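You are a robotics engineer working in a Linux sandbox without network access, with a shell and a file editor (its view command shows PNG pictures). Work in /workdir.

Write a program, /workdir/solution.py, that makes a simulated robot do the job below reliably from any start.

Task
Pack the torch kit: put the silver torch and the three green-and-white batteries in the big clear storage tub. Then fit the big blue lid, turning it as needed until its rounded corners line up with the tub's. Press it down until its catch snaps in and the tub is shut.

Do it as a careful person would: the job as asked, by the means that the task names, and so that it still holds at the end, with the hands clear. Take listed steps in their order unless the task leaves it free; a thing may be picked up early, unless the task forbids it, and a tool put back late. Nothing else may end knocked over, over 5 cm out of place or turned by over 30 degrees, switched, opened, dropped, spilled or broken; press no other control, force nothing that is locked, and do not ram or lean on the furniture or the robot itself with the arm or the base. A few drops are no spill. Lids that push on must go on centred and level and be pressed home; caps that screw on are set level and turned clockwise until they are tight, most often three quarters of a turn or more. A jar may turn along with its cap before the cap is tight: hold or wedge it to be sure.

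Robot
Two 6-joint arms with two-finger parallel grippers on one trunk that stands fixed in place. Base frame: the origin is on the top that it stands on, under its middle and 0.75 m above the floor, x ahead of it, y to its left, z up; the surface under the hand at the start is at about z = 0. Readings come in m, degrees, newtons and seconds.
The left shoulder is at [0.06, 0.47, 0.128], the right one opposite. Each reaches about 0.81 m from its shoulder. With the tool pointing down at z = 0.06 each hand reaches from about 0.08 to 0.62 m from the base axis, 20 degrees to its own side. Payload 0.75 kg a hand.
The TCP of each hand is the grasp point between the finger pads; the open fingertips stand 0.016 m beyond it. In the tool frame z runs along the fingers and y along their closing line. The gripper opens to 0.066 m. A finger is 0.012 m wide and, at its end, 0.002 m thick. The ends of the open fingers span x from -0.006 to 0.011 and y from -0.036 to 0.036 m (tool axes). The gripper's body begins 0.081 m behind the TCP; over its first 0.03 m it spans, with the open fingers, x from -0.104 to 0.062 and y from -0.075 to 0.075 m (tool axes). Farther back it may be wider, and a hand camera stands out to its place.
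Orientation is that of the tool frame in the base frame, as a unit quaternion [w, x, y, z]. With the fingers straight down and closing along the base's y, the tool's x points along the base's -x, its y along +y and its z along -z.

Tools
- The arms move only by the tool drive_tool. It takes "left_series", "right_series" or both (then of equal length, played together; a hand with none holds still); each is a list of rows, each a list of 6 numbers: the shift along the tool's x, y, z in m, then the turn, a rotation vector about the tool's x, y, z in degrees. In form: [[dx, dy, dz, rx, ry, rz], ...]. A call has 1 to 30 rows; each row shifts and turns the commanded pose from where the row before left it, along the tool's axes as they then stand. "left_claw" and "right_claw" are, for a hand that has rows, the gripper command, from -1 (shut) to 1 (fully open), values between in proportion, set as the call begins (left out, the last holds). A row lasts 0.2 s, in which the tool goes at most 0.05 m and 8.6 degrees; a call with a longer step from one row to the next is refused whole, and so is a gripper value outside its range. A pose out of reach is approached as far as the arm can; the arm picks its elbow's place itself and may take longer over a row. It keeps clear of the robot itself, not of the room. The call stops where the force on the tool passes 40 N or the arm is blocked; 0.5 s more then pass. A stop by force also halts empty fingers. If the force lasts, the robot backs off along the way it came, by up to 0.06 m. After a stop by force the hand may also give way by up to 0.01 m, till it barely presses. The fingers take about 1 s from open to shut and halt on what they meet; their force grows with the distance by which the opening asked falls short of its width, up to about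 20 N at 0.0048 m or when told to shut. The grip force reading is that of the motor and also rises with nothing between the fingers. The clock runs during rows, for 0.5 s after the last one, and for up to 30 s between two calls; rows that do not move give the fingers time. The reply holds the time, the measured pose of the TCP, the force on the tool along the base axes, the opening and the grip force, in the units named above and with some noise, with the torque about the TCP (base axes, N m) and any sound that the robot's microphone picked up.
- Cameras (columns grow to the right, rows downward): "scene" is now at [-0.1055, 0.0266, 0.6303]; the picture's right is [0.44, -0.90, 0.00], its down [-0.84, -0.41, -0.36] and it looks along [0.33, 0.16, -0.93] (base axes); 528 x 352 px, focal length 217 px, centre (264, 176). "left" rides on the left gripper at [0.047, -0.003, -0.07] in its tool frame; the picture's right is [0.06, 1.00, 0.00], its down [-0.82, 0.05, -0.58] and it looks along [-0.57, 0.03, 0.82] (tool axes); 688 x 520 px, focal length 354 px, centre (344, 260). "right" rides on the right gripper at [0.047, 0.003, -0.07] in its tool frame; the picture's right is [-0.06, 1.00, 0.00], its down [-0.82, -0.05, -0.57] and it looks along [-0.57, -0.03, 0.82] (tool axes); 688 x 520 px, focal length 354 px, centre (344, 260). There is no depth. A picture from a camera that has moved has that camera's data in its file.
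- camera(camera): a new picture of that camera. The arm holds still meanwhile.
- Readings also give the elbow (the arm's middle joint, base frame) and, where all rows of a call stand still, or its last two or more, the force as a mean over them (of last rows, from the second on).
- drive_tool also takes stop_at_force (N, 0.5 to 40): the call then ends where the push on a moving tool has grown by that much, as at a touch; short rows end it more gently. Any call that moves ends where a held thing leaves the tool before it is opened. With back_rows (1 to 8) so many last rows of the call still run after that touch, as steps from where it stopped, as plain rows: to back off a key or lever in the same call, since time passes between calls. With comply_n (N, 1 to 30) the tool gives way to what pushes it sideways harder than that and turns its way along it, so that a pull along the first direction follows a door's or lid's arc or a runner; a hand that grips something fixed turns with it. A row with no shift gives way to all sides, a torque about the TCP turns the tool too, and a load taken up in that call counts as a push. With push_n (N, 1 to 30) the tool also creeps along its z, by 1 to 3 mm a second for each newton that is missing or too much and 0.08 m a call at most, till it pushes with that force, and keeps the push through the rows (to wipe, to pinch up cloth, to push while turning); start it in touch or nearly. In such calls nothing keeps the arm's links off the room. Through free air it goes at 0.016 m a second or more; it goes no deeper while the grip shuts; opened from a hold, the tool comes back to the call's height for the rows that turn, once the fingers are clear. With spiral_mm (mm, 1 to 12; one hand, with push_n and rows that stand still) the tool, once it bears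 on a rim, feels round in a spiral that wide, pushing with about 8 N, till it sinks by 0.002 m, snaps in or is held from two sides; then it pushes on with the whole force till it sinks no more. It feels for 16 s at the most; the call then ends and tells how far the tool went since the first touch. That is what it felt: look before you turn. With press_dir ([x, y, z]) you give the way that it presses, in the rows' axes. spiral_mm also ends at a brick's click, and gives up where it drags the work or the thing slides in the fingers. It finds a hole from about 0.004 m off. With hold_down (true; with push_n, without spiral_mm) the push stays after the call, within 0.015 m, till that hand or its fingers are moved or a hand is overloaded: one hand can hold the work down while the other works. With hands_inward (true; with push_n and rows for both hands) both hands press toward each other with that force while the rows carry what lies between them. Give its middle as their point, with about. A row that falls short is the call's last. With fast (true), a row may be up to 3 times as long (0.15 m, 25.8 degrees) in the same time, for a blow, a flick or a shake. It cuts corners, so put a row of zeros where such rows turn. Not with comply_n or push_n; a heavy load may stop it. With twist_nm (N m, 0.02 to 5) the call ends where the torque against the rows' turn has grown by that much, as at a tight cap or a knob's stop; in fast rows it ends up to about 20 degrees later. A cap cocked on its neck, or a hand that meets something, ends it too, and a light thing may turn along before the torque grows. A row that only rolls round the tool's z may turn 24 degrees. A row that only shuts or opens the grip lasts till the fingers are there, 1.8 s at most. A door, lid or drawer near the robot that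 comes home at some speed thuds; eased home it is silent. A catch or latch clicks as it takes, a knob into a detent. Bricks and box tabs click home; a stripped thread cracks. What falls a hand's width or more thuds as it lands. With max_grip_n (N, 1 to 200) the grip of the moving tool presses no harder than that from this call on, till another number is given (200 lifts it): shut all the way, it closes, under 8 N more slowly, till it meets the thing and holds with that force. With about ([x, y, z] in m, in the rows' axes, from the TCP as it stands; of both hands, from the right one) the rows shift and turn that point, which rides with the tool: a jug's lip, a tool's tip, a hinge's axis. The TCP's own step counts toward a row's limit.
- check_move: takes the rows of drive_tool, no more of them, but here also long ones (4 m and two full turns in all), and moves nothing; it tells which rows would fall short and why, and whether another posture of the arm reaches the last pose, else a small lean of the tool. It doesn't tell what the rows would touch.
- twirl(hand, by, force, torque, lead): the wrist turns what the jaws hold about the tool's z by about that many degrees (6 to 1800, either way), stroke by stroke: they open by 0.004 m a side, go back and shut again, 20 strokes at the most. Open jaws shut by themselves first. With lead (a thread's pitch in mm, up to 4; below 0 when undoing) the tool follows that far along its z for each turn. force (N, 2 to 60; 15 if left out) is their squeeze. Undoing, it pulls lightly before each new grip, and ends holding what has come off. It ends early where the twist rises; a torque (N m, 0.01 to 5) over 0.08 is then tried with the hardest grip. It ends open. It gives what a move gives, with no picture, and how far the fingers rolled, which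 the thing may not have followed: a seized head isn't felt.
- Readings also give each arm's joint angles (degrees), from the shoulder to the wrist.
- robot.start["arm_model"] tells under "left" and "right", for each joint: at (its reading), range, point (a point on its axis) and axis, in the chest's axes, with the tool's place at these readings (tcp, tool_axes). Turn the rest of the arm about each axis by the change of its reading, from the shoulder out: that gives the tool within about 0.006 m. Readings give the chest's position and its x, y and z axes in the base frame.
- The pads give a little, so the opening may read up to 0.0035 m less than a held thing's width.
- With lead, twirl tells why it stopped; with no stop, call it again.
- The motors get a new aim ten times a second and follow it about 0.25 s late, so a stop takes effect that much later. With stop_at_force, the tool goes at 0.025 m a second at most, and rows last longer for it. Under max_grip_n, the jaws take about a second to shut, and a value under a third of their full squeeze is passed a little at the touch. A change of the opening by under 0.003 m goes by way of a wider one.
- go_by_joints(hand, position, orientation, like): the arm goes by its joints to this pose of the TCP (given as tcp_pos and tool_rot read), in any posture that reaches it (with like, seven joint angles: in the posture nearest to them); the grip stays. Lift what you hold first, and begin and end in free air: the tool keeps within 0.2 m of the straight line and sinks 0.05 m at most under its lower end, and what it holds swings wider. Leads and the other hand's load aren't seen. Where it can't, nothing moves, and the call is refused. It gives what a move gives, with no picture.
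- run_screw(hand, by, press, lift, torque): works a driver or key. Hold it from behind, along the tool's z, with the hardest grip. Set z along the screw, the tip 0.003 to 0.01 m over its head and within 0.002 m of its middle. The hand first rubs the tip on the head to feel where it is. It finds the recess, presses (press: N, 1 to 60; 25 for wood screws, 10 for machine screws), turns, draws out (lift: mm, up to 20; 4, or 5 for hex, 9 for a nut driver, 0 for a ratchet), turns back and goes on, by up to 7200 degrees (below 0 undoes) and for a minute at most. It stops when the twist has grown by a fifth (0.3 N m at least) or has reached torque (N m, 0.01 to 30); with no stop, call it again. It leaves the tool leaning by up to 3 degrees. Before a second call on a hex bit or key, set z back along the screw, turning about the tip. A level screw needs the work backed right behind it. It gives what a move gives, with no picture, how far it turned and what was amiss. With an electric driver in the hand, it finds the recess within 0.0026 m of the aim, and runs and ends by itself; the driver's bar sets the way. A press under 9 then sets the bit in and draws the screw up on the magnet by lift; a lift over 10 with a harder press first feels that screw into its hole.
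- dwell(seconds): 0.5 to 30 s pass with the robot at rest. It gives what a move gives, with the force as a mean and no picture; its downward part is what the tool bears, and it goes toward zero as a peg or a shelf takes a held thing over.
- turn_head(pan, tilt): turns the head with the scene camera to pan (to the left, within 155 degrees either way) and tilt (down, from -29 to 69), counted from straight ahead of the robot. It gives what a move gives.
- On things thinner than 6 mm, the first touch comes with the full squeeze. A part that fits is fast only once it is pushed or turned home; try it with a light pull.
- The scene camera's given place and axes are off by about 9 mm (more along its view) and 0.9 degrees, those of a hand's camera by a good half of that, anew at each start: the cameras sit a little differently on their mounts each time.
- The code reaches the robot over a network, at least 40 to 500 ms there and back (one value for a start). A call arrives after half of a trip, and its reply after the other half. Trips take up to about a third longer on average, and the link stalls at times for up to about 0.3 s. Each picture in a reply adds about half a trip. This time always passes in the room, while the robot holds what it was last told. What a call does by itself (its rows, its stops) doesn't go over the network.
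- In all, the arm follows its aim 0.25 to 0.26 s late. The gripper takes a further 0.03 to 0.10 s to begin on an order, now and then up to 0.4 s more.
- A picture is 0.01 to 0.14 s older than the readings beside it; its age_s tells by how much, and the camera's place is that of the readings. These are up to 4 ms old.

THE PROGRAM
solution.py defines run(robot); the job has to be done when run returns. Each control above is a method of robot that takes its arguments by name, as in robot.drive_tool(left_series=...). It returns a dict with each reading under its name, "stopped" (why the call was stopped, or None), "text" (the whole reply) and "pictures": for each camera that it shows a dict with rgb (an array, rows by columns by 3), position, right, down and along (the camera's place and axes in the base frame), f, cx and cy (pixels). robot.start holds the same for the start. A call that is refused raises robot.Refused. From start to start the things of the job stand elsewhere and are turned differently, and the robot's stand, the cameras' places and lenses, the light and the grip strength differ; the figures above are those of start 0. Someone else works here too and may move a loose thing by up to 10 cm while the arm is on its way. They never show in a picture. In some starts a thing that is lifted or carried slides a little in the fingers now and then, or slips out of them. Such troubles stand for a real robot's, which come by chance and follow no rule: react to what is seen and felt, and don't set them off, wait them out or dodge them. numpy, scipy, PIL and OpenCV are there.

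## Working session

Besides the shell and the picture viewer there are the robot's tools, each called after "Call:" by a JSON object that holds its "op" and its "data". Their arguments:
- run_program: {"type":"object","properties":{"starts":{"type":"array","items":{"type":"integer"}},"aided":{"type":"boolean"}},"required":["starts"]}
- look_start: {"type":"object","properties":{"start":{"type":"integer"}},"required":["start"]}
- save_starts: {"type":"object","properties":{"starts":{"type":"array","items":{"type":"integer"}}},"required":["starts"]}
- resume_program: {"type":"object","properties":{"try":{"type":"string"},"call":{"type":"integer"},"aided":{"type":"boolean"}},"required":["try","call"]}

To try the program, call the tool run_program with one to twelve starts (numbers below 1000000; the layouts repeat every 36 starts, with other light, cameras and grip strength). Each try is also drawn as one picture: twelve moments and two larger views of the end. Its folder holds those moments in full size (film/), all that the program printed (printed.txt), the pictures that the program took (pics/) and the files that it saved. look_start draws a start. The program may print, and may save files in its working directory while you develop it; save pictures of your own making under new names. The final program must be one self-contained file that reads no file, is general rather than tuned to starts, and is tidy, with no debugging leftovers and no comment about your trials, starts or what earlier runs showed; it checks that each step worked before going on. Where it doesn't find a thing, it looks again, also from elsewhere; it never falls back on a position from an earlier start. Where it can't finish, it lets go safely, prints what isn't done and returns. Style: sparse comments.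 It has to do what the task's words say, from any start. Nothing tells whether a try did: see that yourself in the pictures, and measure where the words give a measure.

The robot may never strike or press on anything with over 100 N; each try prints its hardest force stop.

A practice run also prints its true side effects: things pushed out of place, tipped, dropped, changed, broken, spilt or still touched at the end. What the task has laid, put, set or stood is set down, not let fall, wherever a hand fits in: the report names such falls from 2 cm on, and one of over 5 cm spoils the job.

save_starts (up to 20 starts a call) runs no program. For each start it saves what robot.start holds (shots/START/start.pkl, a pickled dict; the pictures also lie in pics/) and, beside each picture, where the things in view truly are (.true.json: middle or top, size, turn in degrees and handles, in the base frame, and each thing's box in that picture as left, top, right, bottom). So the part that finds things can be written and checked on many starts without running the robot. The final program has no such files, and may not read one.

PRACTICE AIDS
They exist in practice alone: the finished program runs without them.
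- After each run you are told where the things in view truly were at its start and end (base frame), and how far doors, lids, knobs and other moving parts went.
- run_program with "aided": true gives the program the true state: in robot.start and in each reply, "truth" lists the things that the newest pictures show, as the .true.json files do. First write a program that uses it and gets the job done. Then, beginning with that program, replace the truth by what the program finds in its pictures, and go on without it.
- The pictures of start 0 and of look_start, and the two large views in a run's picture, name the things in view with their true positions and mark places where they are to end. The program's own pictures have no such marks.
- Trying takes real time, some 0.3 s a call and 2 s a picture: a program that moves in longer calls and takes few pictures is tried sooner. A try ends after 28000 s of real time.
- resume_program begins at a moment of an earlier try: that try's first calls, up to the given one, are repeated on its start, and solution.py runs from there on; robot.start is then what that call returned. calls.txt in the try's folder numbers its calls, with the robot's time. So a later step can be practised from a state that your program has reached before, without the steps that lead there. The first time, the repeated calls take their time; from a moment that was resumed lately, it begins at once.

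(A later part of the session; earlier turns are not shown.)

Call:
{"op": "run_program", "data": {"starts": [1,4,5,13,25,35,2,33], "aided": true}}

```text
start 1: the program ran to its end; ended at 486 s after 204 calls; force stops 0; side effects: none; picture: runs/026_start1/film.png
truly, at the start (base frame, m): torch middle [0.231, 0.256, 0.022], turned -16.0 degrees; clear storage tub middle [0.191, 0.07, 0.054], turned -90.0 degrees; battery middle [0.047, 0.389, 0.007], turned 8.0 degrees; battery middle [0.309, 0.468, 0.007], turned -41.0 degrees; battery middle [0.184, 0.393, 0.007], turned 54.0 degrees; blue tub lid middle [0.191, -0.22, 0.007], turned -90.0 degrees; eraser middle [0.241, 0.45, 0.006], turned -90.0 degrees
truly, at the end (base frame, m): torch middle [0.208, 0.071, 0.026], turned -130.0 degrees; clear storage tub middle [0.193, 0.069, 0.054], turned -90.0 degrees; battery middle [0.047, 0.389, 0.007], turned 8.0 degrees; battery middle [0.153, 0.099, 0.011], turned -85.0 degrees; battery middle [0.24, 0.024, 0.011], turned 134.0 degrees; eraser middle [0.241, 0.45, 0.006], turned -90.0 degrees; battery middle [0.345, -0.538, 0.011], turned -90.0 degrees; pink battery box lid middle [0.37, -0.559, 0.028], turned to -0.0 degrees (shut 0.0, open 110.0); pink battery box middle [0.37, -0.559, 0.011], turned -90.0 degrees; battery middle [0.369, -0.585, 0.011], turned -93.0 degrees; battery middle [0.396, -0.548, 0.011], turned -89.0 degrees; blue tub lid middle [0.191, -0.22, 0.007], turned -90.0 degrees; surface spray bottle trigger middle [0.294, 0.62, 0.18], turned to -0.0 degrees (shut 0.0, open 20.0); surface spray bottle middle [0.325, 0.62, 0.112], turned 0.0 degrees
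truly, parts that move: pink battery box lid turns from 0 (shut) to 110 (open) degrees: -0 at the start, -0 to -0 on the way, -0 at the end; surface spray bottle trigger turns from 0 (shut) to 20 (open) degrees: -0 at the start, -0 to -0 on the way, -0 at the end
. 267.  68.] err [ 4.7 -2.1  1.2] yaw -1.8 sc 0.79
[253.3  520 #84]  laid pos-plan [ 1.2 -2.6  2.4] lean 10 F [1.0, -1.5, -0.7]
[266.3  540 #88]  examine shift 9.1 battery at [ 41. 393.   7.] err [-6.  4.  0.] yaw 0.6 sc 0.73
Setback: no way to push the battery out
[270.7  549 #95] recover
[278.4  561 #100]  examine shift 1.5 battery at [ 42. 392.   7.] err [-5.  3.  0.] yaw 0.9 sc 0.69
Setback: no way to push the battery out
[283.1  570 #107] recover
[289.5  581 #111]  examine shift 1.5 battery at [ 42. 391.   7.] err [-5.  2.  0.] yaw 2.2 sc 0.66
Setback: no way to push the battery out
[294.4  594 #118] recover
[301.8  609 #123]  examine shift 5.6 battery at [182. 396.   7.] err [-2.  3.  0.] yaw -0.8 sc 0.85
[307.8  620 #125]  grip left elbow 119 c1.0 lean 31 roll 24 w 0.014 place left elbow 83 c0.3 lean 21 roll 4 [226.9  29.9  25.9]
[316.1  631 #128]  examine shift 2.4 battery at [180. 395.   7.] err [-4.  2.  0.] yaw -1.2 sc 0.86
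[336.6  653 #139]  took w 0.0127 from-plan [-2.2  0.3 -0.4] battery at [209. 399.  58.] err [-5.3  1.3 -0.3] yaw -0.3 sc 0.85
[376.6  709 #151]  laid pos-plan [ 2.8 -3.   1.9] lean 22 F [1.9, -5.5, 1.4]
[393.4  730 #156]  examine shift 10.0 battery at [305. 473.   7.] err [-4.  5.  0.] yaw -0.3 sc 0.79
[393.4  734 #156]  grip left elbow 125 c0.2 lean 6 roll 6 w 0.014 place left elbow 83 c0.6 lean 6 roll 6 [157.1 100.   21.2]
[402.5  742 #159]  examine shift 5.1 battery at [308. 469.   7.] err [-1.  1.  0.] yaw 0.0 sc 0.71
[423.2  760 #171]  took w 0.0127 from-plan [-0.7  0.3  1.2] battery at [304. 464.  58.] err [-2.9  0.   0.7] yaw -0.2 sc 0.79
[446.9  791 #182]  laid pos-plan [-4.3 -1.   2.5] lean 6 F [1.2, -10.0, 2.3]
[459.7  817 #186]  examine shift 2.9 battery at [ 43. 393.   7.] err [-4.  4.  0.] yaw 0.3 sc 0.72
Setback: no way to move the battery
[459.7  818 #186] recover
[466.6  827 #191]  examine shift 1.6 battery at [ 44. 392.   7.] err [-3.  3.  0.] yaw -0.1 sc 0.71
Setback: no way to move the battery
[466.6  827 #191] recover
[472.7  837 #195]  examine shift 0.1 battery at [ 44. 392.   7.] err [-3.  3.  0.] yaw 0.2 sc 0.73
Setback: no way to move the battery
[472.7  838 #195] recover
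[478.7  847 #199]  examine shift 1.1 battery at [ 44. 393.   7.] err [-3.  4.  0.] yaw 0.4 sc 0.74
Setback: no way to move the battery
[478.7  847 #199] recover
[485.9  859 #204]  examine shift 1.0 battery at [ 44. 392.   7.] err [-3.  3.  0.] yaw 0.4 sc 0.73
Setback: no way to move the battery
too many setbacks
[485.9  859 #204] end

start 4: the program ran to its end; ended at 742 s after 372 calls; force stops 1, the hardest at 40 N; side effects: none; picture: runs/026_start4/film.png
truly, at the start (base frame, m): torch middle [0.174, 0.22, 0.022], turned -90.0 degrees; clear storage tub middle [0.184, 0.02, 0.054], turned -90.0 degrees; battery middle [0.074, 0.186, 0.007], turned -155.0 degrees; battery middle [0.253, 0.333, 0.007], turned -20.0 degrees; battery middle [-0.001, 0.387, 0.007], turned 116.0 degrees; surface spray bottle trigger middle [0.294, 0.57, 0.18], turned to -0.0 degrees (shut 0.0, open 20.0); surface spray bottle middle [0.325, 0.57, 0.112], turned 0.0 degrees; blue tub lid middle [0.184, -0.27, 0.007], turned -90.0 degrees; eraser middle [0.234, 0.4, 0.006], turned -90.0 degrees; gift box lid middle [0.26, 0.77, 0.087], turned -84.0 degrees; gift box middle [0.26, 0.77, 0.039], turned -84.0 degrees
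truly, at the end (base frame, m): torch middle [0.192, 0.02, 0.026], turned -129.0 degrees; clear storage tub middle [0.184, 0.02, 0.054], turned -90.0 degrees; battery middle [0.163, 0.074, 0.011], turned -68.0 degrees; battery middle [0.129, 0.036, 0.011], turned -28.0 degrees; battery middle [-0.046, 0.421, 0.007], turned 48.0 degrees; eraser middle [0.234, 0.4, 0.006], turned -90.0 degrees; battery middle [0.345, -0.588, 0.011], turned -90.0 degrees; blue tub lid middle [0.184, -0.27, 0.007], turned -90.0 degrees; pink battery box lid middle [0.37, -0.609, 0.028], turned to -0.0 degrees (shut 0.0, open 110.0); pink battery box middle [0.37, -0.609, 0.011], turned -90.0 degrees; battery middle [0.369, -0.635, 0.011], turned -93.0 degrees; battery middle [0.396, -0.598, 0.011], turned -89.0 degrees; surface spray bottle trigger middle [0.294, 0.57, 0.18], turned to -0.0 degrees (shut 0.0, open 20.0)
truly, parts that move: surface spray bottle trigger turns from 0 (shut) to 20 (open) degrees: -0 at the start, -0 to -0 on the way, -0 at the end; pink battery box lid turns from 0 (shut) to 110 (open) degrees: -0 at the start, -0 to -0 on the way, -0 at the end
rom-plan [ 0.3  0.5 -0. ] battery at [ 41. 170.  60.] err [ 5.6 -0.5 -0.3] yaw -0.2 sc 0.71
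[496.6  896 #217]  examine shift 2.0 battery at [-34. 409.   7.] err [-1.1  0.5  0. ] yaw -0.2 sc 0.82
[529.9  956 #233]  laid pos-plan [ 0.5 -1.6  0. ] lean 28 F [0.5, 0.7, -1.2]
[538.2  968 #237]  examine shift 25.0 battery at [-49. 421.   7.] err [-2.7  0.4  0. ] yaw -0.0 sc 0.61
Setback: no way to push the battery out
[544.8  987 #258] recover
[556.3 1000 #264]  examine shift 0.0 battery at [-49. 421.   7.] err [-2.7  0.4  0. ] yaw -0.1 sc 0.61
Setback: no way to push the battery out
[563.8 1023 #285] recover
[576.6 1037 #291]  examine shift 8.6 battery at [254. 336.   7.] err [1. 3. 0.] yaw -2.2 sc 0.75
[576.6 1041 #291]  grip left elbow 116 c0.3 lean 9 roll 6 w 0.014 place left elbow 69 c0.2 lean 8 roll 5 [140.7  38.4  21.8]
[587.9 1051 #294]  examine shift 2.3 battery at [255. 337.   7.] err [2. 4. 0.] yaw 0.4 sc 0.78
[605.7 1074 #304]  took w 0.0128 from-plan [ 1.4 -2.8 -0.4] battery at [258. 329.  59.] err [ 3.4  2.4 -0.4] yaw 1.1 sc 0.75
[627.4 1119 #314]  laid pos-plan [-0.8 -1.8  1.7] lean 9 F [2.0, -5.8, 1.6]
[635.0 1133 #318]  examine shift 3.4 battery at [ 61. 180.   7.] err [1.6 0.2 0. ] yaw 0.9 sc 0.75
[635.0 1136 #318]  grip left elbow 114 c0.4 lean 18 roll 12 w 0.014 place left elbow 61 c0.2 lean 14 roll 5 [165.8  69.3  23.4]
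[650.5 1159 #321]  examine shift 2.4 battery at [ 61. 178.   7.] err [ 1.6 -1.8  0. ] yaw -0.2 sc 0.48
[673.4 1187 #334]  took w 0.0129 from-plan [-1.  -1.3  0.9] battery at [ 44. 178.  59.] err [ 0.8 -2.   1.1] yaw -0.1 sc 0.75
[702.4 1237 #346]  laid pos-plan [ 0.  -0.5  1.3] lean 14 F [0.2, 0.9, 0.1]
[711.7 1248 #350]  examine shift 1.1 battery at [-50. 421.   7.] err [-3.7  0.4  0. ] yaw 0.1 sc 0.63
Setback: no way to move the battery
[714.9 1250 #352] recover
[721.4 1258 #357]  examine shift 1.3 battery at [-49. 421.   7.] err [-2.7  0.4  0. ] yaw -0.7 sc 0.62
Setback: no way to move the battery
[721.4 1259 #357] recover
[728.0 1267 #362]  examine shift 0.2 battery at [-49. 421.   7.] err [-2.7  0.4  0. ] yaw -0.0 sc 0.63
Setback: no way to move the battery
[728.0 1267 #362] recover
[734.8 1275 #367]  examine shift 1.0 battery at [-50. 421.   7.] err [-3.7  0.4  0. ] yaw -0.0 sc 0.63
Setback: no way to move the battery
[734.8 1275 #367] recover
[741.7 1283 #372]  examine shift 1.1 battery at [-49. 421.   7.] err [-2.7  0.4  0. ] yaw -0.4 sc 0.61
Setback: no way to move the battery
too many setbacks
[741.7 1284 #372] end

start 5: the program ran to its end; ended at 719 s after 281 calls; force stops 0; side effects: none; picture: runs/026_start5/film.png
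truly, at the start (base frame, m): torch middle [0.25, 0.284, 0.022], turned 63.0 degrees; clear storage tub middle [0.24, 0.062, 0.054], turned -90.0 degrees; battery middle [0.096, 0.374, 0.007], turned 59.0 degrees; battery middle [0.145, 0.337, 0.007], turned -82.0 degrees; battery middle [0.16, 0.449, 0.007], turned 52.0 degrees; surface spray bottle trigger middle [0.244, 0.57, 0.18], turned to -0.0 degrees (shut 0.0, open 20.0); surface spray bottle middle [0.275, 0.57, 0.112], turned 0.0 degrees; gift box lid middle [0.21, 0.77, 0.087], turned -84.0 degrees; pink battery box lid middle [0.32, -0.609, 0.028], turned to -0.0 degrees (shut 0.0, open 110.0); battery middle [0.295, -0.588, 0.011], turned -90.0 degrees; battery middle [0.319, -0.635, 0.011], turned -93.0 degrees; gift box middle [0.21, 0.77, 0.039], turned -84.0 degrees; pink battery box middle [0.32, -0.609, 0.011], turned -90.0 degrees; battery middle [0.346, -0.598, 0.011], turned -89.0 degrees; eraser middle [0.29, 0.442, 0.006], turned -90.0 degrees
truly, at the end (base frame, m): torch middle [0.248, 0.056, 0.026], turned 137.0 degrees; clear storage tub middle [0.24, 0.056, 0.054], turned -90.0 degrees; battery middle [0.096, 0.374, 0.007], turned 59.0 degrees; battery middle [0.221, 0.007, 0.011], turned 65.0 degrees; battery middle [0.16, 0.449, 0.007], turned 52.0 degrees; eraser middle [0.29, 0.442, 0.006], turned -90.0 degrees; surface spray bottle middle [0.275, 0.57, 0.112], turned 0.0 degrees; battery middle [0.295, -0.588, 0.011], turned -90.0 degrees; pink battery box lid middle [0.32, -0.609, 0.028], turned to -0.0 degrees (shut 0.0, open 110.0); pink battery box middle [0.32, -0.609, 0.011], turned -90.0 degrees; battery middle [0.346, -0.598, 0.011], turned -89.0 degrees; battery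 middle [0.319, -0.635, 0.011], turned -93.0 degrees; blue tub lid middle [0.24, -0.228, 0.007], turned -90.0 degrees
truly, parts that move: surface spray bottle trigger turns from 0 (shut) to 20 (open) degrees: -0 at the start, -0 to -0 on the way, -0 at the end; pink battery box lid turns from 0 (shut) to 110 (open) degrees: -0 at the start, -0 to -0 on the way, -0 at the end
.7  816 #172]  shove grip left elbow 117 c1.9 lean 21 roll 0 push left elbow 128 c5.8 lean 27 roll 17 [167.  389.5  20.1] [34.1 43.9  0. ]
[467.0  833 #176]  examine shift 4.2 battery at [143. 341.   7.] err [-1.6  5.9  0. ] yaw 1.6 sc 0.79
[488.8  851 #187]  took w 0.0125 from-plan [0.2 0.3 2.3] battery at [146. 322.  58.] err [-2.   6.1  2.4] yaw 0.1 sc 0.78
[514.7  895 #192]  examine shift 84.5 battery at [108. 461.   7.] err [-52.  12.   0.] yaw 85.9 sc 0.55
Setback: the battery has moved
[514.7  895 #192] recover
[554.5  966 #203]  laid pos-plan [-0.1 -0.5 -0.1] lean 21 F [-0.7, 0.0, -1.2]
[569.6  988 #209]  examine shift 83.2 battery at [160. 452.   7.] err [0. 3. 0.] yaw -1.2 sc 0.65
[575.3  996 #212]  shove grip left elbow 118 c1.5 lean 21 roll 0 push left elbow 127 c6.4 lean 27 roll 18 [215.6 471.1  20.1] [ -49.1 -109.2    0. ]
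[580.5 1004 #215]  examine shift 5.8 battery at [144. 336.   7.] err [-2.2  0.9  0. ] yaw 2.3 sc 0.80
Setback: no way to push the battery out
[580.5 1005 #215] recover
[591.1 1019 #221]  examine shift 1.3 battery at [159. 452.   7.] err [-1.  3.  0.] yaw -2.0 sc 0.67
Setback: no way to push the battery out
[591.1 1020 #221] recover
[599.1 1032 #225]  examine shift 0.0 battery at [144. 336.   7.] err [-2.2  0.9  0. ] yaw 2.4 sc 0.81
[604.6 1043 #227]  grip left elbow 129 c0.2 lean 9 roll 6 w 0.014 place left elbow 67 c0.3 lean 9 roll 6 [210.8  22.   21.8]
[609.1 1051 #230]  examine shift 1.6 battery at [145. 335.   7.] err [-1.2 -0.1  0. ] yaw 1.8 sc 0.80
[630.6 1075 #241]  took w 0.0128 from-plan [-0.5  1.2  0.5] battery at [152. 330.  57.] err [-1.   1.7  0.7] yaw 0.1 sc 0.81
[644.6 1101 #246]  tub moved 6.2 tub at [235.  58.   0.] err [-2.4 -0.3  0. ] yaw -1.0 sc 203.00
[664.6 1141 #255]  laid pos-plan [-1.5 -2.1  0.5] lean 7 F [-3.3, 6.2, 9.0]
[679.7 1167 #260]  examine shift 9.5 battery at [ 94. 377.   7.] err [-2.  3.  0.] yaw 0.8 sc 0.77
[683.7 1181 #266]  grip left elbow 116 c3.9 lean 41 roll 24 w 0.014 place left elbow 89 c2.0 lean 26 roll 8 [196.5  40.6  33.9]
[697.3 1198 #269]  examine shift 9.5 battery at [ 99. 385.   7.] err [ 3. 11.  0.] yaw 0.7 sc 0.72
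Setback: the battery has moved
[697.3 1198 #269] recover
[711.2 1216 #275]  examine shift 9.1 battery at [ 95. 377.   7.] err [-1.  3.  0.] yaw 0.2 sc 0.78
[715.3 1230 #281]  grip left elbow 116 c3.8 lean 41 roll 24 w 0.014 place left elbow 86 c1.2 lean 22 roll 0 [189.1  50.9  36.8]
Setback: no way to push the battery out
too many setbacks
[715.3 1230 #281] end

start 13: the program ran to its end; ended at 605 s after 239 calls; force stops 0; side effects: none; picture: runs/026_start13/film.png
truly, at the start (base frame, m): torch middle [0.173, 0.197, 0.022], turned 13.0 degrees; clear storage tub middle [0.185, 0.02, 0.054], turned -90.0 degrees; battery middle [0.041, 0.272, 0.007], turned 18.0 degrees; battery middle [0.153, 0.427, 0.007], turned 67.0 degrees; battery middle [0.282, 0.308, 0.007], turned -100.0 degrees; surface spray bottle trigger middle [0.294, 0.57, 0.18], turned to -0.0 degrees (shut 0.0, open 20.0); surface spray bottle middle [0.325, 0.57, 0.112], turned 0.0 degrees; blue tub lid middle [0.185, -0.27, 0.007], turned -90.0 degrees; eraser middle [0.235, 0.4, 0.006], turned -90.0 degrees; gift box lid middle [0.26, 0.77, 0.087], turned -84.0 degrees; gift box middle [0.26, 0.77, 0.039], turned -84.0 degrees
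truly, at the end (base frame, m): torch middle [0.182, 0.017, 0.026], turned 136.0 degrees; clear storage tub middle [0.185, 0.021, 0.054], turned -90.0 degrees; battery middle [0.138, -0.025, 0.011], turned -45.0 degrees; battery middle [0.185, 0.495, 0.007], turned 65.0 degrees; battery middle [0.241, 0.051, 0.011], turned -116.0 degrees; eraser middle [0.235, 0.4, 0.006], turned -90.0 degrees; surface spray bottle middle [0.325, 0.57, 0.112], turned 0.0 degrees; battery middle [0.344, -0.588, 0.011], turned -90.0 degrees; blue tub lid middle [0.185, -0.27, 0.007], turned -90.0 degrees; pink battery box lid middle [0.37, -0.61, 0.028], turned to -0.0 degrees (shut 0.0, open 110.0); gift box lid middle [0.26, 0.77, 0.087], turned -84.0 degrees; pink battery box middle [0.37, -0.61, 0.011], turned -90.0 degrees; battery middle [0.369, -0.635, 0.011], turned -93.0 degrees; battery middle [0.396, -0.598, 0.011], turned -89.0 degrees; gift box middle [0.26, 0.77, 0.039], turned -84.0 degrees
truly, parts that move: surface spray bottle trigger turns from 0 (shut) to 20 (open) degrees: -0 at the start, -0 to -0 on the way, -0 at the end; pink battery box lid turns from 0 (shut) to 110 (open) degrees: -0 at the start, -0 to -0 on the way, -0 at the end
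  729 #128]  took w 0.0129 from-plan [ 0.5 -0.1 -0.1] battery at [ 22. 265.  59.] err [ 8.7  0.9 -0.6] yaw -0.2 sc 0.79
[384.6  752 #131]  examine shift 2.4 battery at [156. 430.   7.] err [3. 3. 0.] yaw -0.8 sc 0.63
[426.1  796 #148]  laid pos-plan [ 0.8 -0.9  0.5] lean 27 F [2.0, 3.1, 0.4]
[435.0  806 #152]  examine shift 6.7 battery at [191. 500.   7.] err [6.1 4.8 0. ] yaw -0.5 sc 0.58
Setback: no way to move the battery
[435.0  807 #152] recover
[442.0  816 #157]  examine shift 1.1 battery at [191. 499.   7.] err [6.1 3.8 0. ] yaw -0.3 sc 0.58
Setback: no way to move the battery
[442.0  817 #157] recover
[449.5  827 #161]  examine shift 6.5 battery at [ 44. 271.   7.] err [ 2.4 -0.1  0. ] yaw -0.3 sc 0.74
[449.5  837 #161]  grip left elbow 129 c0.1 lean 0 roll 0 w 0.014 place left elbow 66 c0.8 lean 13 roll 13 [148.2 -19.1  21.7]
[457.3  845 #164]  examine shift 1.3 battery at [ 45. 271.   7.] err [ 3.4 -0.1  0. ] yaw 0.6 sc 0.73
[476.5  862 #176]  took w 0.0127 from-plan [ 0.3 -0.5  1.1] battery at [ 45. 270.  58.] err [ 3.2 -0.5  0.4] yaw 0.7 sc 0.74
[497.4  899 #186]  laid pos-plan [-2.4 -3.2  4.7] lean 14 F [-0.2, -4.1, 2.1]
[513.1  929 #190]  examine shift 5.1 battery at [287. 313.   7.] err [5. 5. 0.] yaw 1.6 sc 0.82
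[513.1  932 #190]  grip left elbow 112 c0.2 lean 7 roll 0 w 0.014 place left elbow 73 c0.5 lean 14 roll 12 [237.8  54.8  22.2]
[520.8  944 #193]  examine shift 7.4 battery at [285. 306.   7.] err [ 3. -2.  0.] yaw 1.3 sc 0.82
[539.8  969 #204]  took w 0.0127 from-plan [-0.4  0.8  3.4] battery at [284. 299.  61.] err [ 2.9 -1.3  2.6] yaw -0.1 sc 0.82
[561.8 1011 #215]  laid pos-plan [ 1.1 -3.6  4.9] lean 14 F [0.5, 0.7, -0.2]
[575.6 1034 #219]  examine shift 3.0 battery at [191. 502.   7.] err [6.1 6.8 0. ] yaw -0.2 sc 0.60
Setback: no way to move the battery
[575.6 1035 #219] recover
[584.4 1050 #225]  examine shift 2.5 battery at [192. 500.   7.] err [7.1 4.8 0. ] yaw 0.5 sc 0.58
Setback: no way to move the battery
[584.4 1051 #225] recover
[591.3 1063 #230]  examine shift 1.6 battery at [191. 499.   7.] err [6.1 3.8 0. ] yaw -0.1 sc 0.57
Setback: no way to move the battery
[591.3 1064 #230] recover
[597.4 1073 #234]  examine shift 1.1 battery at [191. 500.   7.] err [6.1 4.8 0. ] yaw -0.3 sc 0.58
Setback: no way to move the battery
[597.4 1074 #234] recover
[604.5 1083 #239]  examine shift 2.3 battery at [190. 498.   7.] err [5.1 2.8 0. ] yaw -0.6 sc 0.57
Setback: no way to move the battery
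too many setbacks
[604.5 1084 #239] end

start 25: the program ran to its end; ended at 777 s after 293 calls; force stops 0; side effects: none; picture: runs/026_start25/film.png
truly, at the start (base frame, m): torch middle [0.312, 0.293, 0.022], turned -8.0 degrees; clear storage tub middle [0.282, 0.068, 0.054], turned -95.0 degrees; battery middle [0.186, 0.5, 0.007], turned -20.0 degrees; battery middle [0.3, 0.38, 0.007], turned 145.0 degrees; battery middle [0.147, 0.41, 0.007], turned 29.0 degrees; blue tub lid middle [0.29, -0.203, 0.007], turned -90.0 degrees
truly, at the end (base frame, m): torch middle [0.292, 0.073, 0.026], turned -135.0 degrees; clear storage tub middle [0.288, 0.064, 0.054], turned -95.0 degrees; battery middle [0.322, 0.014, 0.011], turned 125.0 degrees; battery middle [0.24, 0.121, 0.011], turned 53.0 degrees; battery middle [0.147, 0.41, 0.007], turned 29.0 degrees; surface spray bottle middle [0.325, 0.57, 0.112], turned 0.0 degrees; eraser middle [0.34, 0.467, 0.006], turned -90.0 degrees; battery middle [0.345, -0.588, 0.011], turned -90.0 degrees; pink battery box lid middle [0.37, -0.609, 0.028], turned to -0.0 degrees (shut 0.0, open 110.0); pink battery box middle [0.37, -0.609, 0.011], turned -90.0 degrees; battery middle [0.369, -0.635, 0.011], turned -93.0 degrees; battery middle [0.396, -0.598, 0.011], turned -89.0 degrees; gift box lid middle [0.26, 0.77, 0.087], turned -84.0 degrees; gift box middle [0.26, 0.77, 0.039], turned -84.0 degrees; blue tub lid middle [0.29, -0.203, 0.007], turned -90.0 degrees
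truly, parts that move: pink battery box lid turns from 0 (shut) to 110 (open) degrees: -0 at the start, -0 to -0 on the way, -0 at the end; surface spray bottle trigger turns from 0 (shut) to 20 (open) degrees: -0 at the start, -0 to -0 on the way, -0 at the end
w -0.4 sc 0.80
[506.6  907 #177]  shove grip left elbow 145 c0.4 lean 27 roll 0 push left elbow 123 c1.3 lean 32 roll 18 [197.3 433.   20. ] [-13.1 -47.9   0. ]
[514.3  924 #180]  examine shift 5.3 battery at [310. 378.   7.] err [10.3 -2.6  0. ] yaw 0.4 sc 0.69
[538.0  958 #194]  took w 0.0130 from-plan [-0.4  1.5  2.6] battery at [290. 395.  57.] err [ 9.8 -1.5  2.1] yaw 0.4 sc 0.80
[549.6  981 #197]  examine shift 121.2 battery at [ 88. 491.   7.] err [-98.  -9.   0.] yaw -3.1 sc 0.54
Setback: the battery has moved
[549.6  981 #197] recover
[577.6 1027 #206]  laid pos-plan [-0.4  0.4  0.1] lean 28 F [-1.3, 0.5, 0.6]
[588.2 1045 #211]  examine shift 13.4 battery at [189. 501.   7.] err [3. 1. 0.] yaw 0.6 sc 0.57
[592.6 1060 #217]  grip left elbow 122 c1.3 lean 32 roll 18 w 0.014 place left elbow 82 c1.2 lean 29 roll 9 [317.6  37.1  24.5]
[608.0 1078 #220]  examine shift 8.3 battery at [182. 504.   7.] err [-4.  4.  0.] yaw -1.5 sc 0.53
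[628.1 1102 #231]  took w 0.0130 from-plan [-1.8  1.   2.5] battery at [203. 480.  59.] err [-5.8  5.2  1.9] yaw -0.3 sc 0.57
[656.4 1160 #242]  laid pos-plan [-1.6 -3.4  2.4] lean 30 F [-4.7, 4.1, 8.5]
[669.6 1184 #246]  examine shift 7.8 battery at [303. 385.   7.] err [4.2 4.1 0. ] yaw 0.8 sc 0.85
[669.6 1188 #246]  grip left elbow 113 c0.2 lean 7 roll 0 w 0.014 place left elbow 64 c0.8 lean 17 roll 15 [253.6 120.3  22.4]
[690.7 1216 #250]  examine shift 2.6 battery at [301. 384.   7.] err [2.2 3.1 0. ] yaw -0.1 sc 0.74
[710.0 1240 #261]  took w 0.0130 from-plan [0.7 0.7 1.9] battery at [307. 379.  60.] err [3.  4.  1.1] yaw 0.8 sc 0.85
[736.2 1281 #272]  laid pos-plan [-1.6  1.1  3.7] lean 17 F [4.4, -9.5, 6.3]
[750.5 1297 #276]  examine shift 120.2 battery at [150. 410.   7.] err [ 3. -0.  0.] yaw 0.0 sc 0.84
Setback: no way to move the battery
[750.5 1298 #276] recover
[757.8 1306 #281]  examine shift 1.0 battery at [151. 410.   7.] err [ 4. -0.  0.] yaw 0.1 sc 0.83
Setback: no way to move the battery
[757.8 1307 #281] recover
[764.3 1315 #285]  examine shift 1.1 battery at [150. 410.   7.] err [ 3. -0.  0.] yaw -0.2 sc 0.84
Setback: no way to move the battery
[764.3 1316 #285] recover
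[770.3 1325 #289]  examine shift 0.0 battery at [150. 410.   7.] err [ 3. -0.  0.] yaw -0.2 sc 0.82
Setback: no way to move the battery
[770.3 1325 #289] recover
[776.6 1333 #293]  examine shift 1.2 battery at [151. 410.   7.] err [ 4. -0.  0.] yaw 0.3 sc 0.84
Setback: no way to move the battery
too many setbacks
[776.6 1334 #293] end

start 35: the program ran to its end; ended at 763 s after 302 calls; force stops 0; side effects: none; picture: runs/026_start35/film.png
truly, at the start (base frame, m): torch middle [0.279, 0.219, 0.022], turned 23.0 degrees; clear storage tub middle [0.203, 0.02, 0.054], turned -90.0 degrees; battery middle [0.125, 0.225, 0.007], turned 78.0 degrees; battery middle [0.154, 0.421, 0.007], turned 37.0 degrees; battery middle [0.081, 0.384, 0.007], turned -94.0 degrees; surface spray bottle trigger middle [0.244, 0.57, 0.18], turned to -0.0 degrees (shut 0.0, open 20.0); surface spray bottle middle [0.275, 0.57, 0.112], turned 0.0 degrees; gift box lid middle [0.21, 0.77, 0.087], turned -84.0 degrees; blue tub lid middle [0.203, -0.27, 0.007], turned -90.0 degrees; gift box middle [0.21, 0.77, 0.039], turned -84.0 degrees; eraser middle [0.253, 0.4, 0.006], turned -90.0 degrees
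truly, at the end (base frame, m): torch middle [0.194, 0.006, 0.026], turned 137.0 degrees; clear storage tub middle [0.2, 0.019, 0.054], turned -90.0 degrees; battery middle [0.224, 0.062, 0.011], turned 74.0 degrees; battery middle [0.129, 0.378, 0.007], turned -5.0 degrees; battery middle [0.094, 0.401, 0.007], turned -85.0 degrees; eraser middle [0.253, 0.4, 0.006], turned -90.0 degrees; battery middle [0.295, -0.588, 0.011], turned -90.0 degrees; pink battery box lid middle [0.32, -0.609, 0.028], turned to -0.0 degrees (shut 0.0, open 110.0); surface spray bottle trigger middle [0.244, 0.57, 0.18], turned to -0.0 degrees (shut 0.0, open 20.0); pink battery box middle [0.32, -0.609, 0.011], turned -90.0 degrees; battery middle [0.346, -0.598, 0.011], turned -89.0 degrees; blue tub lid middle [0.203, -0.27, 0.007], turned -90.0 degrees; battery middle [0.319, -0.635, 0.011], turned -93.0 degrees; surface spray bottle middle [0.275, 0.57, 0.112], turned 0.0 degrees
truly, parts that move: surface spray bottle trigger turns from 0 (shut) to 20 (open) degrees: -0 at the start, -0 to -0 on the way, -0 at the end; pink battery box lid turns from 0 (shut) to 110 (open) degrees: -0 at the start, -0 to -0 on the way, -0 at the end
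[134. 252.  57.] err [ 1.4 -8.6  2.8] yaw -0.5 sc 0.76
[523.2  945 #196]  examine shift 9.7 battery at [148. 422.   7.] err [-6.  1.  0.] yaw 3.0 sc 0.44
[562.5 1013 #213]  laid pos-plan [ 0.9 -4.4  0.1] lean 30 F [-2.5, -1.1, 1.4]
[573.4 1030 #217]  examine shift 37.9 battery at [131. 377.   7.] err [ 2.1 -0.7  0. ] yaw -0.7 sc 0.76
[578.0 1036 #219]  grip left elbow 109 c6.2 lean 47 roll 24 w 0.014 place left elbow 69 c2.5 lean 19 roll 1 [162.1  -2.9  44.6]
[584.4 1045 #221]  shove grip left elbow 132 c0.4 lean 14 roll 0 push left elbow 128 c4.2 lean 14 roll 0 [185.2 381.6  17. ] [-23.3 -32.5   0. ]
[590.0 1054 #224]  examine shift 6.0 battery at [129. 226.   7.] err [ 0.7 -2.7  0. ] yaw -3.9 sc 0.76
[597.1 1065 #226]  shove grip left elbow 133 c0.3 lean 14 roll 0 push left elbow 128 c4.2 lean 14 roll 0 [185.2 381.6  17. ] [-23.3 -32.5   0. ]
[609.7 1080 #230]  examine shift 3.7 battery at [130. 229.   7.] err [1.7 0.3 0. ] yaw -2.2 sc 0.75
[630.5 1112 #242]  took w 0.0131 from-plan [-1.  -0.   0.4] battery at [135. 242.  57.] err [ 4.1 -1.4 -0.5] yaw 0.6 sc 0.76
[638.9 1131 #245]  examine shift 69.1 battery at [189. 374.   7.] err [  7.1  -7.7 -51. ] yaw -1.1 sc 0.67
Setback: the battery has moved
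[638.9 1131 #245] recover
[660.9 1171 #254]  laid pos-plan [ 2.2 -0.3  0.1] lean 14 F [4.4, -0.3, 2.0]
[671.1 1186 #259]  examine shift 68.6 battery at [131. 378.   7.] err [2.1 0.3 0. ] yaw -2.1 sc 0.74
[674.8 1191 #261]  grip left elbow 109 c5.9 lean 47 roll 24 w 0.014 place left elbow 67 c2.3 lean 25 roll 2 [223.9  65.2  39.7]
Setback: no way to push the battery out
[674.8 1197 #261] recover
[688.9 1214 #267]  examine shift 1.6 battery at [130. 230.   7.] err [3.1 0.2 0. ] yaw -1.9 sc 0.80
[688.9 1218 #267]  grip left elbow 121 c0.1 lean 0 roll 0 w 0.014 place left elbow 74 c0.4 lean 5 roll 5 [230.3  61.3  20.8]
[696.6 1227 #270]  examine shift 2.0 battery at [130. 232.   7.] err [3.1 2.2 0. ] yaw -1.9 sc 0.77
[716.8 1247 #281]  took w 0.0128 from-plan [ 0.9 -0.   1.5] battery at [130. 232.  60.] err [4.4 2.1 1.2] yaw -0.9 sc 0.80
[737.0 1272 #292]  laid pos-plan [1.8 1.5 2.7] lean 5 F [-2.8, 8.0, 0.4]
[755.0 1294 #297]  examine shift 35.1 battery at [110. 384.   7.] err [-19.1   5.7   0. ] yaw -15.5 sc 0.60
Setback: no way to push the battery out
[755.0 1294 #297] recover
[762.3 1304 #302]  examine shift 2.5 battery at [111. 385.   7.] err [-18.1   6.7   0. ] yaw -18.7 sc 0.60
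Setback: no way to push the battery out
too many setbacks
[762.3 1304 #302] end

start 2: the program ran to its end; ended at 716 s after 266 calls; force stops 0; side effects: none; picture: runs/026_start2/film.png
truly, at the start (base frame, m): torch middle [0.25, 0.295, 0.022], turned -103.0 degrees; clear storage tub middle [0.29, 0.069, 0.054], turned -90.0 degrees; battery middle [0.167, 0.317, 0.007], turned -136.0 degrees; battery middle [0.37, 0.333, 0.007], turned -126.0 degrees; battery middle [0.196, 0.455, 0.007], turned -127.0 degrees; surface spray bottle trigger middle [0.294, 0.57, 0.18], turned to -0.0 degrees (shut 0.0, open 20.0); eraser middle [0.34, 0.449, 0.006], turned -90.0 degrees; surface spray bottle middle [0.325, 0.57, 0.112], turned 0.0 degrees; pink battery box lid middle [0.37, -0.609, 0.028], turned to -0.0 degrees (shut 0.0, open 110.0); battery middle [0.345, -0.588, 0.011], turned -90.0 degrees; battery middle [0.396, -0.598, 0.011], turned -89.0 degrees; pink battery box middle [0.37, -0.609, 0.011], turned -90.0 degrees; battery middle [0.369, -0.635, 0.011], turned -93.0 degrees; blue tub lid middle [0.29, -0.221, 0.007], turned -90.0 degrees
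truly, at the end (base frame, m): clear storage tub middle [0.297, 0.061, 0.054], turned -90.0 degrees; battery middle [0.246, 0.077, 0.011], turned 15.0 degrees; surface spray bottle trigger middle [0.294, 0.57, 0.18], turned to -0.0 degrees (shut 0.0, open 20.0); surface spray bottle middle [0.325, 0.57, 0.112], turned 0.0 degrees; eraser middle [0.34, 0.449, 0.006], turned -90.0 degrees; battery middle [0.345, -0.588, 0.011], turned -90.0 degrees; pink battery box lid middle [0.37, -0.609, 0.028], turned to -0.0 degrees (shut 0.0, open 110.0); pink battery box middle [0.37, -0.609, 0.011], turned -90.0 degrees; battery middle [0.396, -0.598, 0.011], turned -89.0 degrees; gift box lid middle [0.26, 0.77, 0.087], turned -84.0 degrees; battery middle [0.369, -0.635, 0.011], turned -93.0 degrees; gift box middle [0.26, 0.77, 0.039], turned -84.0 degrees
truly, parts that move: surface spray bottle trigger turns from 0 (shut) to 20 (open) degrees: -0 at the start, -0 to -0 on the way, -0 at the end; pink battery box lid turns from 0 (shut) to 110 (open) degrees: -0 at the start, -0 to -0 on the way, -0 at the end
ll 4 [247.9  85.4  28. ]
[476.9  804 #159]  examine shift 1.2 battery at [382. 339.   7.] err [12.  6.  0.] yaw 0.8 sc 0.54
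[499.6  826 #170]  took w 0.0131 from-plan [ 1.5 -1.5  2.9] battery at [360. 330.  58.] err [10.5  7.3  3.3] yaw -0.4 sc 0.54
[537.9  890 #182]  laid pos-plan [ 0.1  0.  -2.4] lean 12 F [-5.1, 10.8, 6.4]
[544.3  902 #185]  tub moved 6.0 tub at [303.  64.  -0.] err [ 8.5  0.2 -0. ] yaw -0.6 sc 139.00
[544.3  908 #185]  stock hidden 0 ['torch at [310.  65.  18.] err [ 4.1 -2.1 -4. ] yaw 0.3 sc 0.78', 'battery at [353.  15.   7.] err [ 4.6  2.8 -4. ] yaw -1.5 sc 0.67', 'battery at [250.  81.   7.] err [ 5.7  0.1 -4. ] yaw -1.7 sc 0.54', 'battery at [273. 116.   7.] err [ 7.5  0.2 -4. ] yaw -2.7 sc 0.64']
[544.3  914 #185]  pinch right elbow 144 c0.2 lean 35 roll 8 [  -8.  -121.7   19.4] seat right elbow 80 c0.6 lean 35 roll 8 [  -9.3 -121.6  119.4]
[561.4  942 #189]  reference [ 1.4 -0.5 -0.3] [-0.  -0.1 -0. ] 252.0
[594.1  989 #206]  took w 0.0159 from-plan [6.1 1.6 4.4] lid at [ 298. -220.   50.] err [13.6 -3.7  4.4] yaw -0.5 sc 116.00
[612.8 1027 #213]  misfit 0.165 [10.9 12.9] seen [ -9.6   5.5 157.7] tw [-2.7 -0.1 -0.5] sc 61/252 TRUE [ -9.   6. 157.] yaw -1 tilt 3
[616.3 1039 #217]  misfit 0.13 [1.  0.7] seen [ -0.4   0.9 129.5] tw [ 0.1 -0.1  0.3] sc 75/252 TRUE [  0.   0. 129.] yaw 0 tilt 0
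[623.5 1052 #222]  misfit 0.113 [1.9 3.7] seen [  0.3  -1.5 110.2] tw [-0.4  0.1 -0.4] sc 80/252 TRUE [  0.  -2. 109.] yaw -1 tilt 1
[629.2 1067 #227]  misfit 0.113 [1.6 3.1] seen [  1.1   0.6 115.4] tw [ 0.3 -0.2 -0.1] sc 75/252 TRUE [  1.   0. 115.] yaw -1 tilt 0
[635.2 1077 #232]  misfit 0.113 [2.5 0.5] seen [  2.2  -0.4 112.9] tw [ 0.1 -0.1 -0.1] sc 80/252 TRUE [  2.  -1. 112.] yaw -1 tilt 0
[641.0 1091 #237]  misfit 0.113 [1.5 3.9] seen [  0.9  -0.5 115.9] tw [ 0.5 -0.1 -0.3] sc 79/252 TRUE [  1.  -1. 115.] yaw -1 tilt 1
[647.0 1105 #242]  misfit 0.113 [0.7 1.6] seen [  0.3  -0.1 112.3] tw [-0.4 -0.3  0.4] sc 81/252 TRUE [  0.   0. 112.] yaw 0 tilt 0
[659.3 1131 #250]  laid pos-plan [ 2.9  2.  -3.8] lean 36 F [-2.2, -7.9, 1.9]
[661.5 1138 #252]  misfit 0.1 [3.1 1.4] seen [  1.2   1.7 100.7] tw [-0.  -0.3  1.9] sc 86/139 TRUE [  0.   1. 100.] yaw 1 tilt 0
[697.0 1195 #260] ['heard: snap']
[697.0 1195 #260]  press 22 [307.3  63.6 122.4] [-4.0, 4.5, -2.1]
[706.9 1209 #264]  misfit 0.1 [7.4 1.6] seen [ 5.1 -3.8 99.5] tw [-0.3  0.3  1.8] sc 88/139 TRUE [ 0.  0. 99.] yaw 1 tilt 0
[706.9 1209 #264] recover
The tub is shut.
[715.9 1215 #266] end

start 33: the program ran to its end; ended at 749 s after 178 calls; force stops 0; side effects: none; picture: runs/026_start33/film.png
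truly, at the start (base frame, m): torch middle [0.205, 0.044, 0.022], turned 16.0 degrees; clear storage tub middle [0.29, -0.139, 0.054], turned -90.0 degrees; battery middle [0.123, 0.229, 0.007], turned -84.0 degrees; battery middle [0.343, 0.156, 0.007], turned 160.0 degrees; battery middle [0.158, 0.158, 0.007], turned 138.0 degrees; eraser middle [0.34, 0.241, 0.006], turned -90.0 degrees; blue tub lid middle [0.29, -0.429, 0.007], turned -90.0 degrees
truly, at the end (base frame, m): torch middle [0.205, 0.044, 0.022], turned 16.0 degrees; clear storage tub middle [0.217, -0.14, 0.054], turned -90.0 degrees; battery middle [0.123, 0.229, 0.007], turned -84.0 degrees; battery middle [0.343, 0.156, 0.007], turned 160.0 degrees; battery middle [0.158, 0.158, 0.007], turned 138.0 degrees; surface spray bottle trigger middle [0.294, 0.52, 0.18], turned to -0.0 degrees (shut 0.0, open 20.0); eraser middle [0.34, 0.241, 0.006], turned -90.0 degrees; surface spray bottle middle [0.325, 0.52, 0.112], turned 0.0 degrees; gift box lid middle [0.26, 0.72, 0.087], turned -84.0 degrees; gift box middle [0.26, 0.72, 0.039], turned -84.0 degrees
truly, parts that move: pink battery box lid turns from 0 (shut) to 110 (open) degrees: -0 at the start, -0 to -0 on the way, -0 at the end; surface spray bottle trigger turns from 0 (shut) to 20 (open) degrees: -0 at the start, -0 to -0 on the way, -0 at the end
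grip right elbow 51 c2.1 lean 15 roll 7 w 0.0294 place right elbow 75 c1.2 lean 14 roll 1 [ 270.1 -124.4   23.3]
[332.5  648 #85]  agreement 0.65
Setback: the fingers came down on something
[344.9  659 #92] recover
[371.9  693 #100]  examine shift 3.2 torch at [208.  40.  18.] err [ 3. -4.  0.] yaw -3.3 sc 0.82
[371.9  706 #100]  grip right elbow 51 c1.9 lean 15 roll 7 w 0.0294 place right elbow 86 c1.2 lean 14 roll 1 [ 312.1 -160.2   23.3]
[403.8  733 #105]  agreement 0.52
Setback: the fingers came down on something
[417.8  744 #113] recover
[448.1  787 #121]  examine shift 5.3 battery at [123. 227.   7.] err [ 0. -2.  0.] yaw 2.4 sc 0.72
[448.1  810 #121]  grip right elbow 60 c0.8 lean 42 roll 0 w 0.014 place right elbow 92 c0.9 lean 42 roll 4 [268.6 -93.3  20.5]
[487.8  858 #126]  examine shift 21.7 battery at [126. 248.   7.] err [ 3. 19.  0.] yaw 0.8 sc 0.69
Setback: the battery has moved
[487.8  858 #126] recover
[515.6  900 #134]  examine shift 22.8 battery at [123. 226.   7.] err [ 0. -3.  0.] yaw 2.5 sc 0.70
[515.6  914 #134]  grip right elbow 60 c0.8 lean 42 roll 0 w 0.014 place right elbow 98 c0.8 lean 42 roll 2 [ 249.9 -111.    20.2]
[547.5  954 #139]  examine shift 23.8 battery at [126. 249.   7.] err [ 3. 20.  0.] yaw 0.7 sc 0.69
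Setback: the battery has moved
[547.5  954 #139] recover
[576.6  994 #147]  examine shift 22.5 battery at [124. 227.   7.] err [ 1. -2.  0.] yaw 1.8 sc 0.73
[576.6 1012 #147]  grip right elbow 60 c0.8 lean 42 roll 0 w 0.014 place right elbow 106 c0.8 lean 41 roll 3 [297.9 -95.6  20.4]
[611.0 1052 #152]  examine shift 22.3 battery at [125. 249.   7.] err [ 2. 20.  0.] yaw 1.1 sc 0.70
Setback: the battery has moved
[611.0 1052 #152] recover
[644.7 1103 #160]  examine shift 5.0 battery at [159. 157.   7.] err [ 1. -1.  0.] yaw -2.4 sc 0.84
[644.7 1114 #160]  grip right elbow 61 c0.8 lean 36 roll 12 w 0.014 place right elbow 96 c0.6 lean 35 roll 1 [ 250.  -114.4   23. ]
[680.9 1167 #165]  examine shift 14.9 battery at [154. 170.   7.] err [-4. 12.  0.] yaw 0.3 sc 0.77
Setback: the battery has moved
[680.9 1167 #165] recover
[712.5 1209 #173]  examine shift 15.8 battery at [159. 156.   7.] err [ 1. -2.  0.] yaw -2.5 sc 0.82
[712.5 1221 #173]  grip right elbow 61 c0.8 lean 36 roll 12 w 0.014 place right elbow 96 c0.6 lean 35 roll 0 [ 261.3 -104.4   23. ]
[748.8 1257 #178]  examine shift 15.9 battery at [154. 170.   7.] err [-4. 12.  0.] yaw 0.4 sc 0.77
Setback: the battery has moved
too many setbacks
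[748.8 1257 #178] end
```

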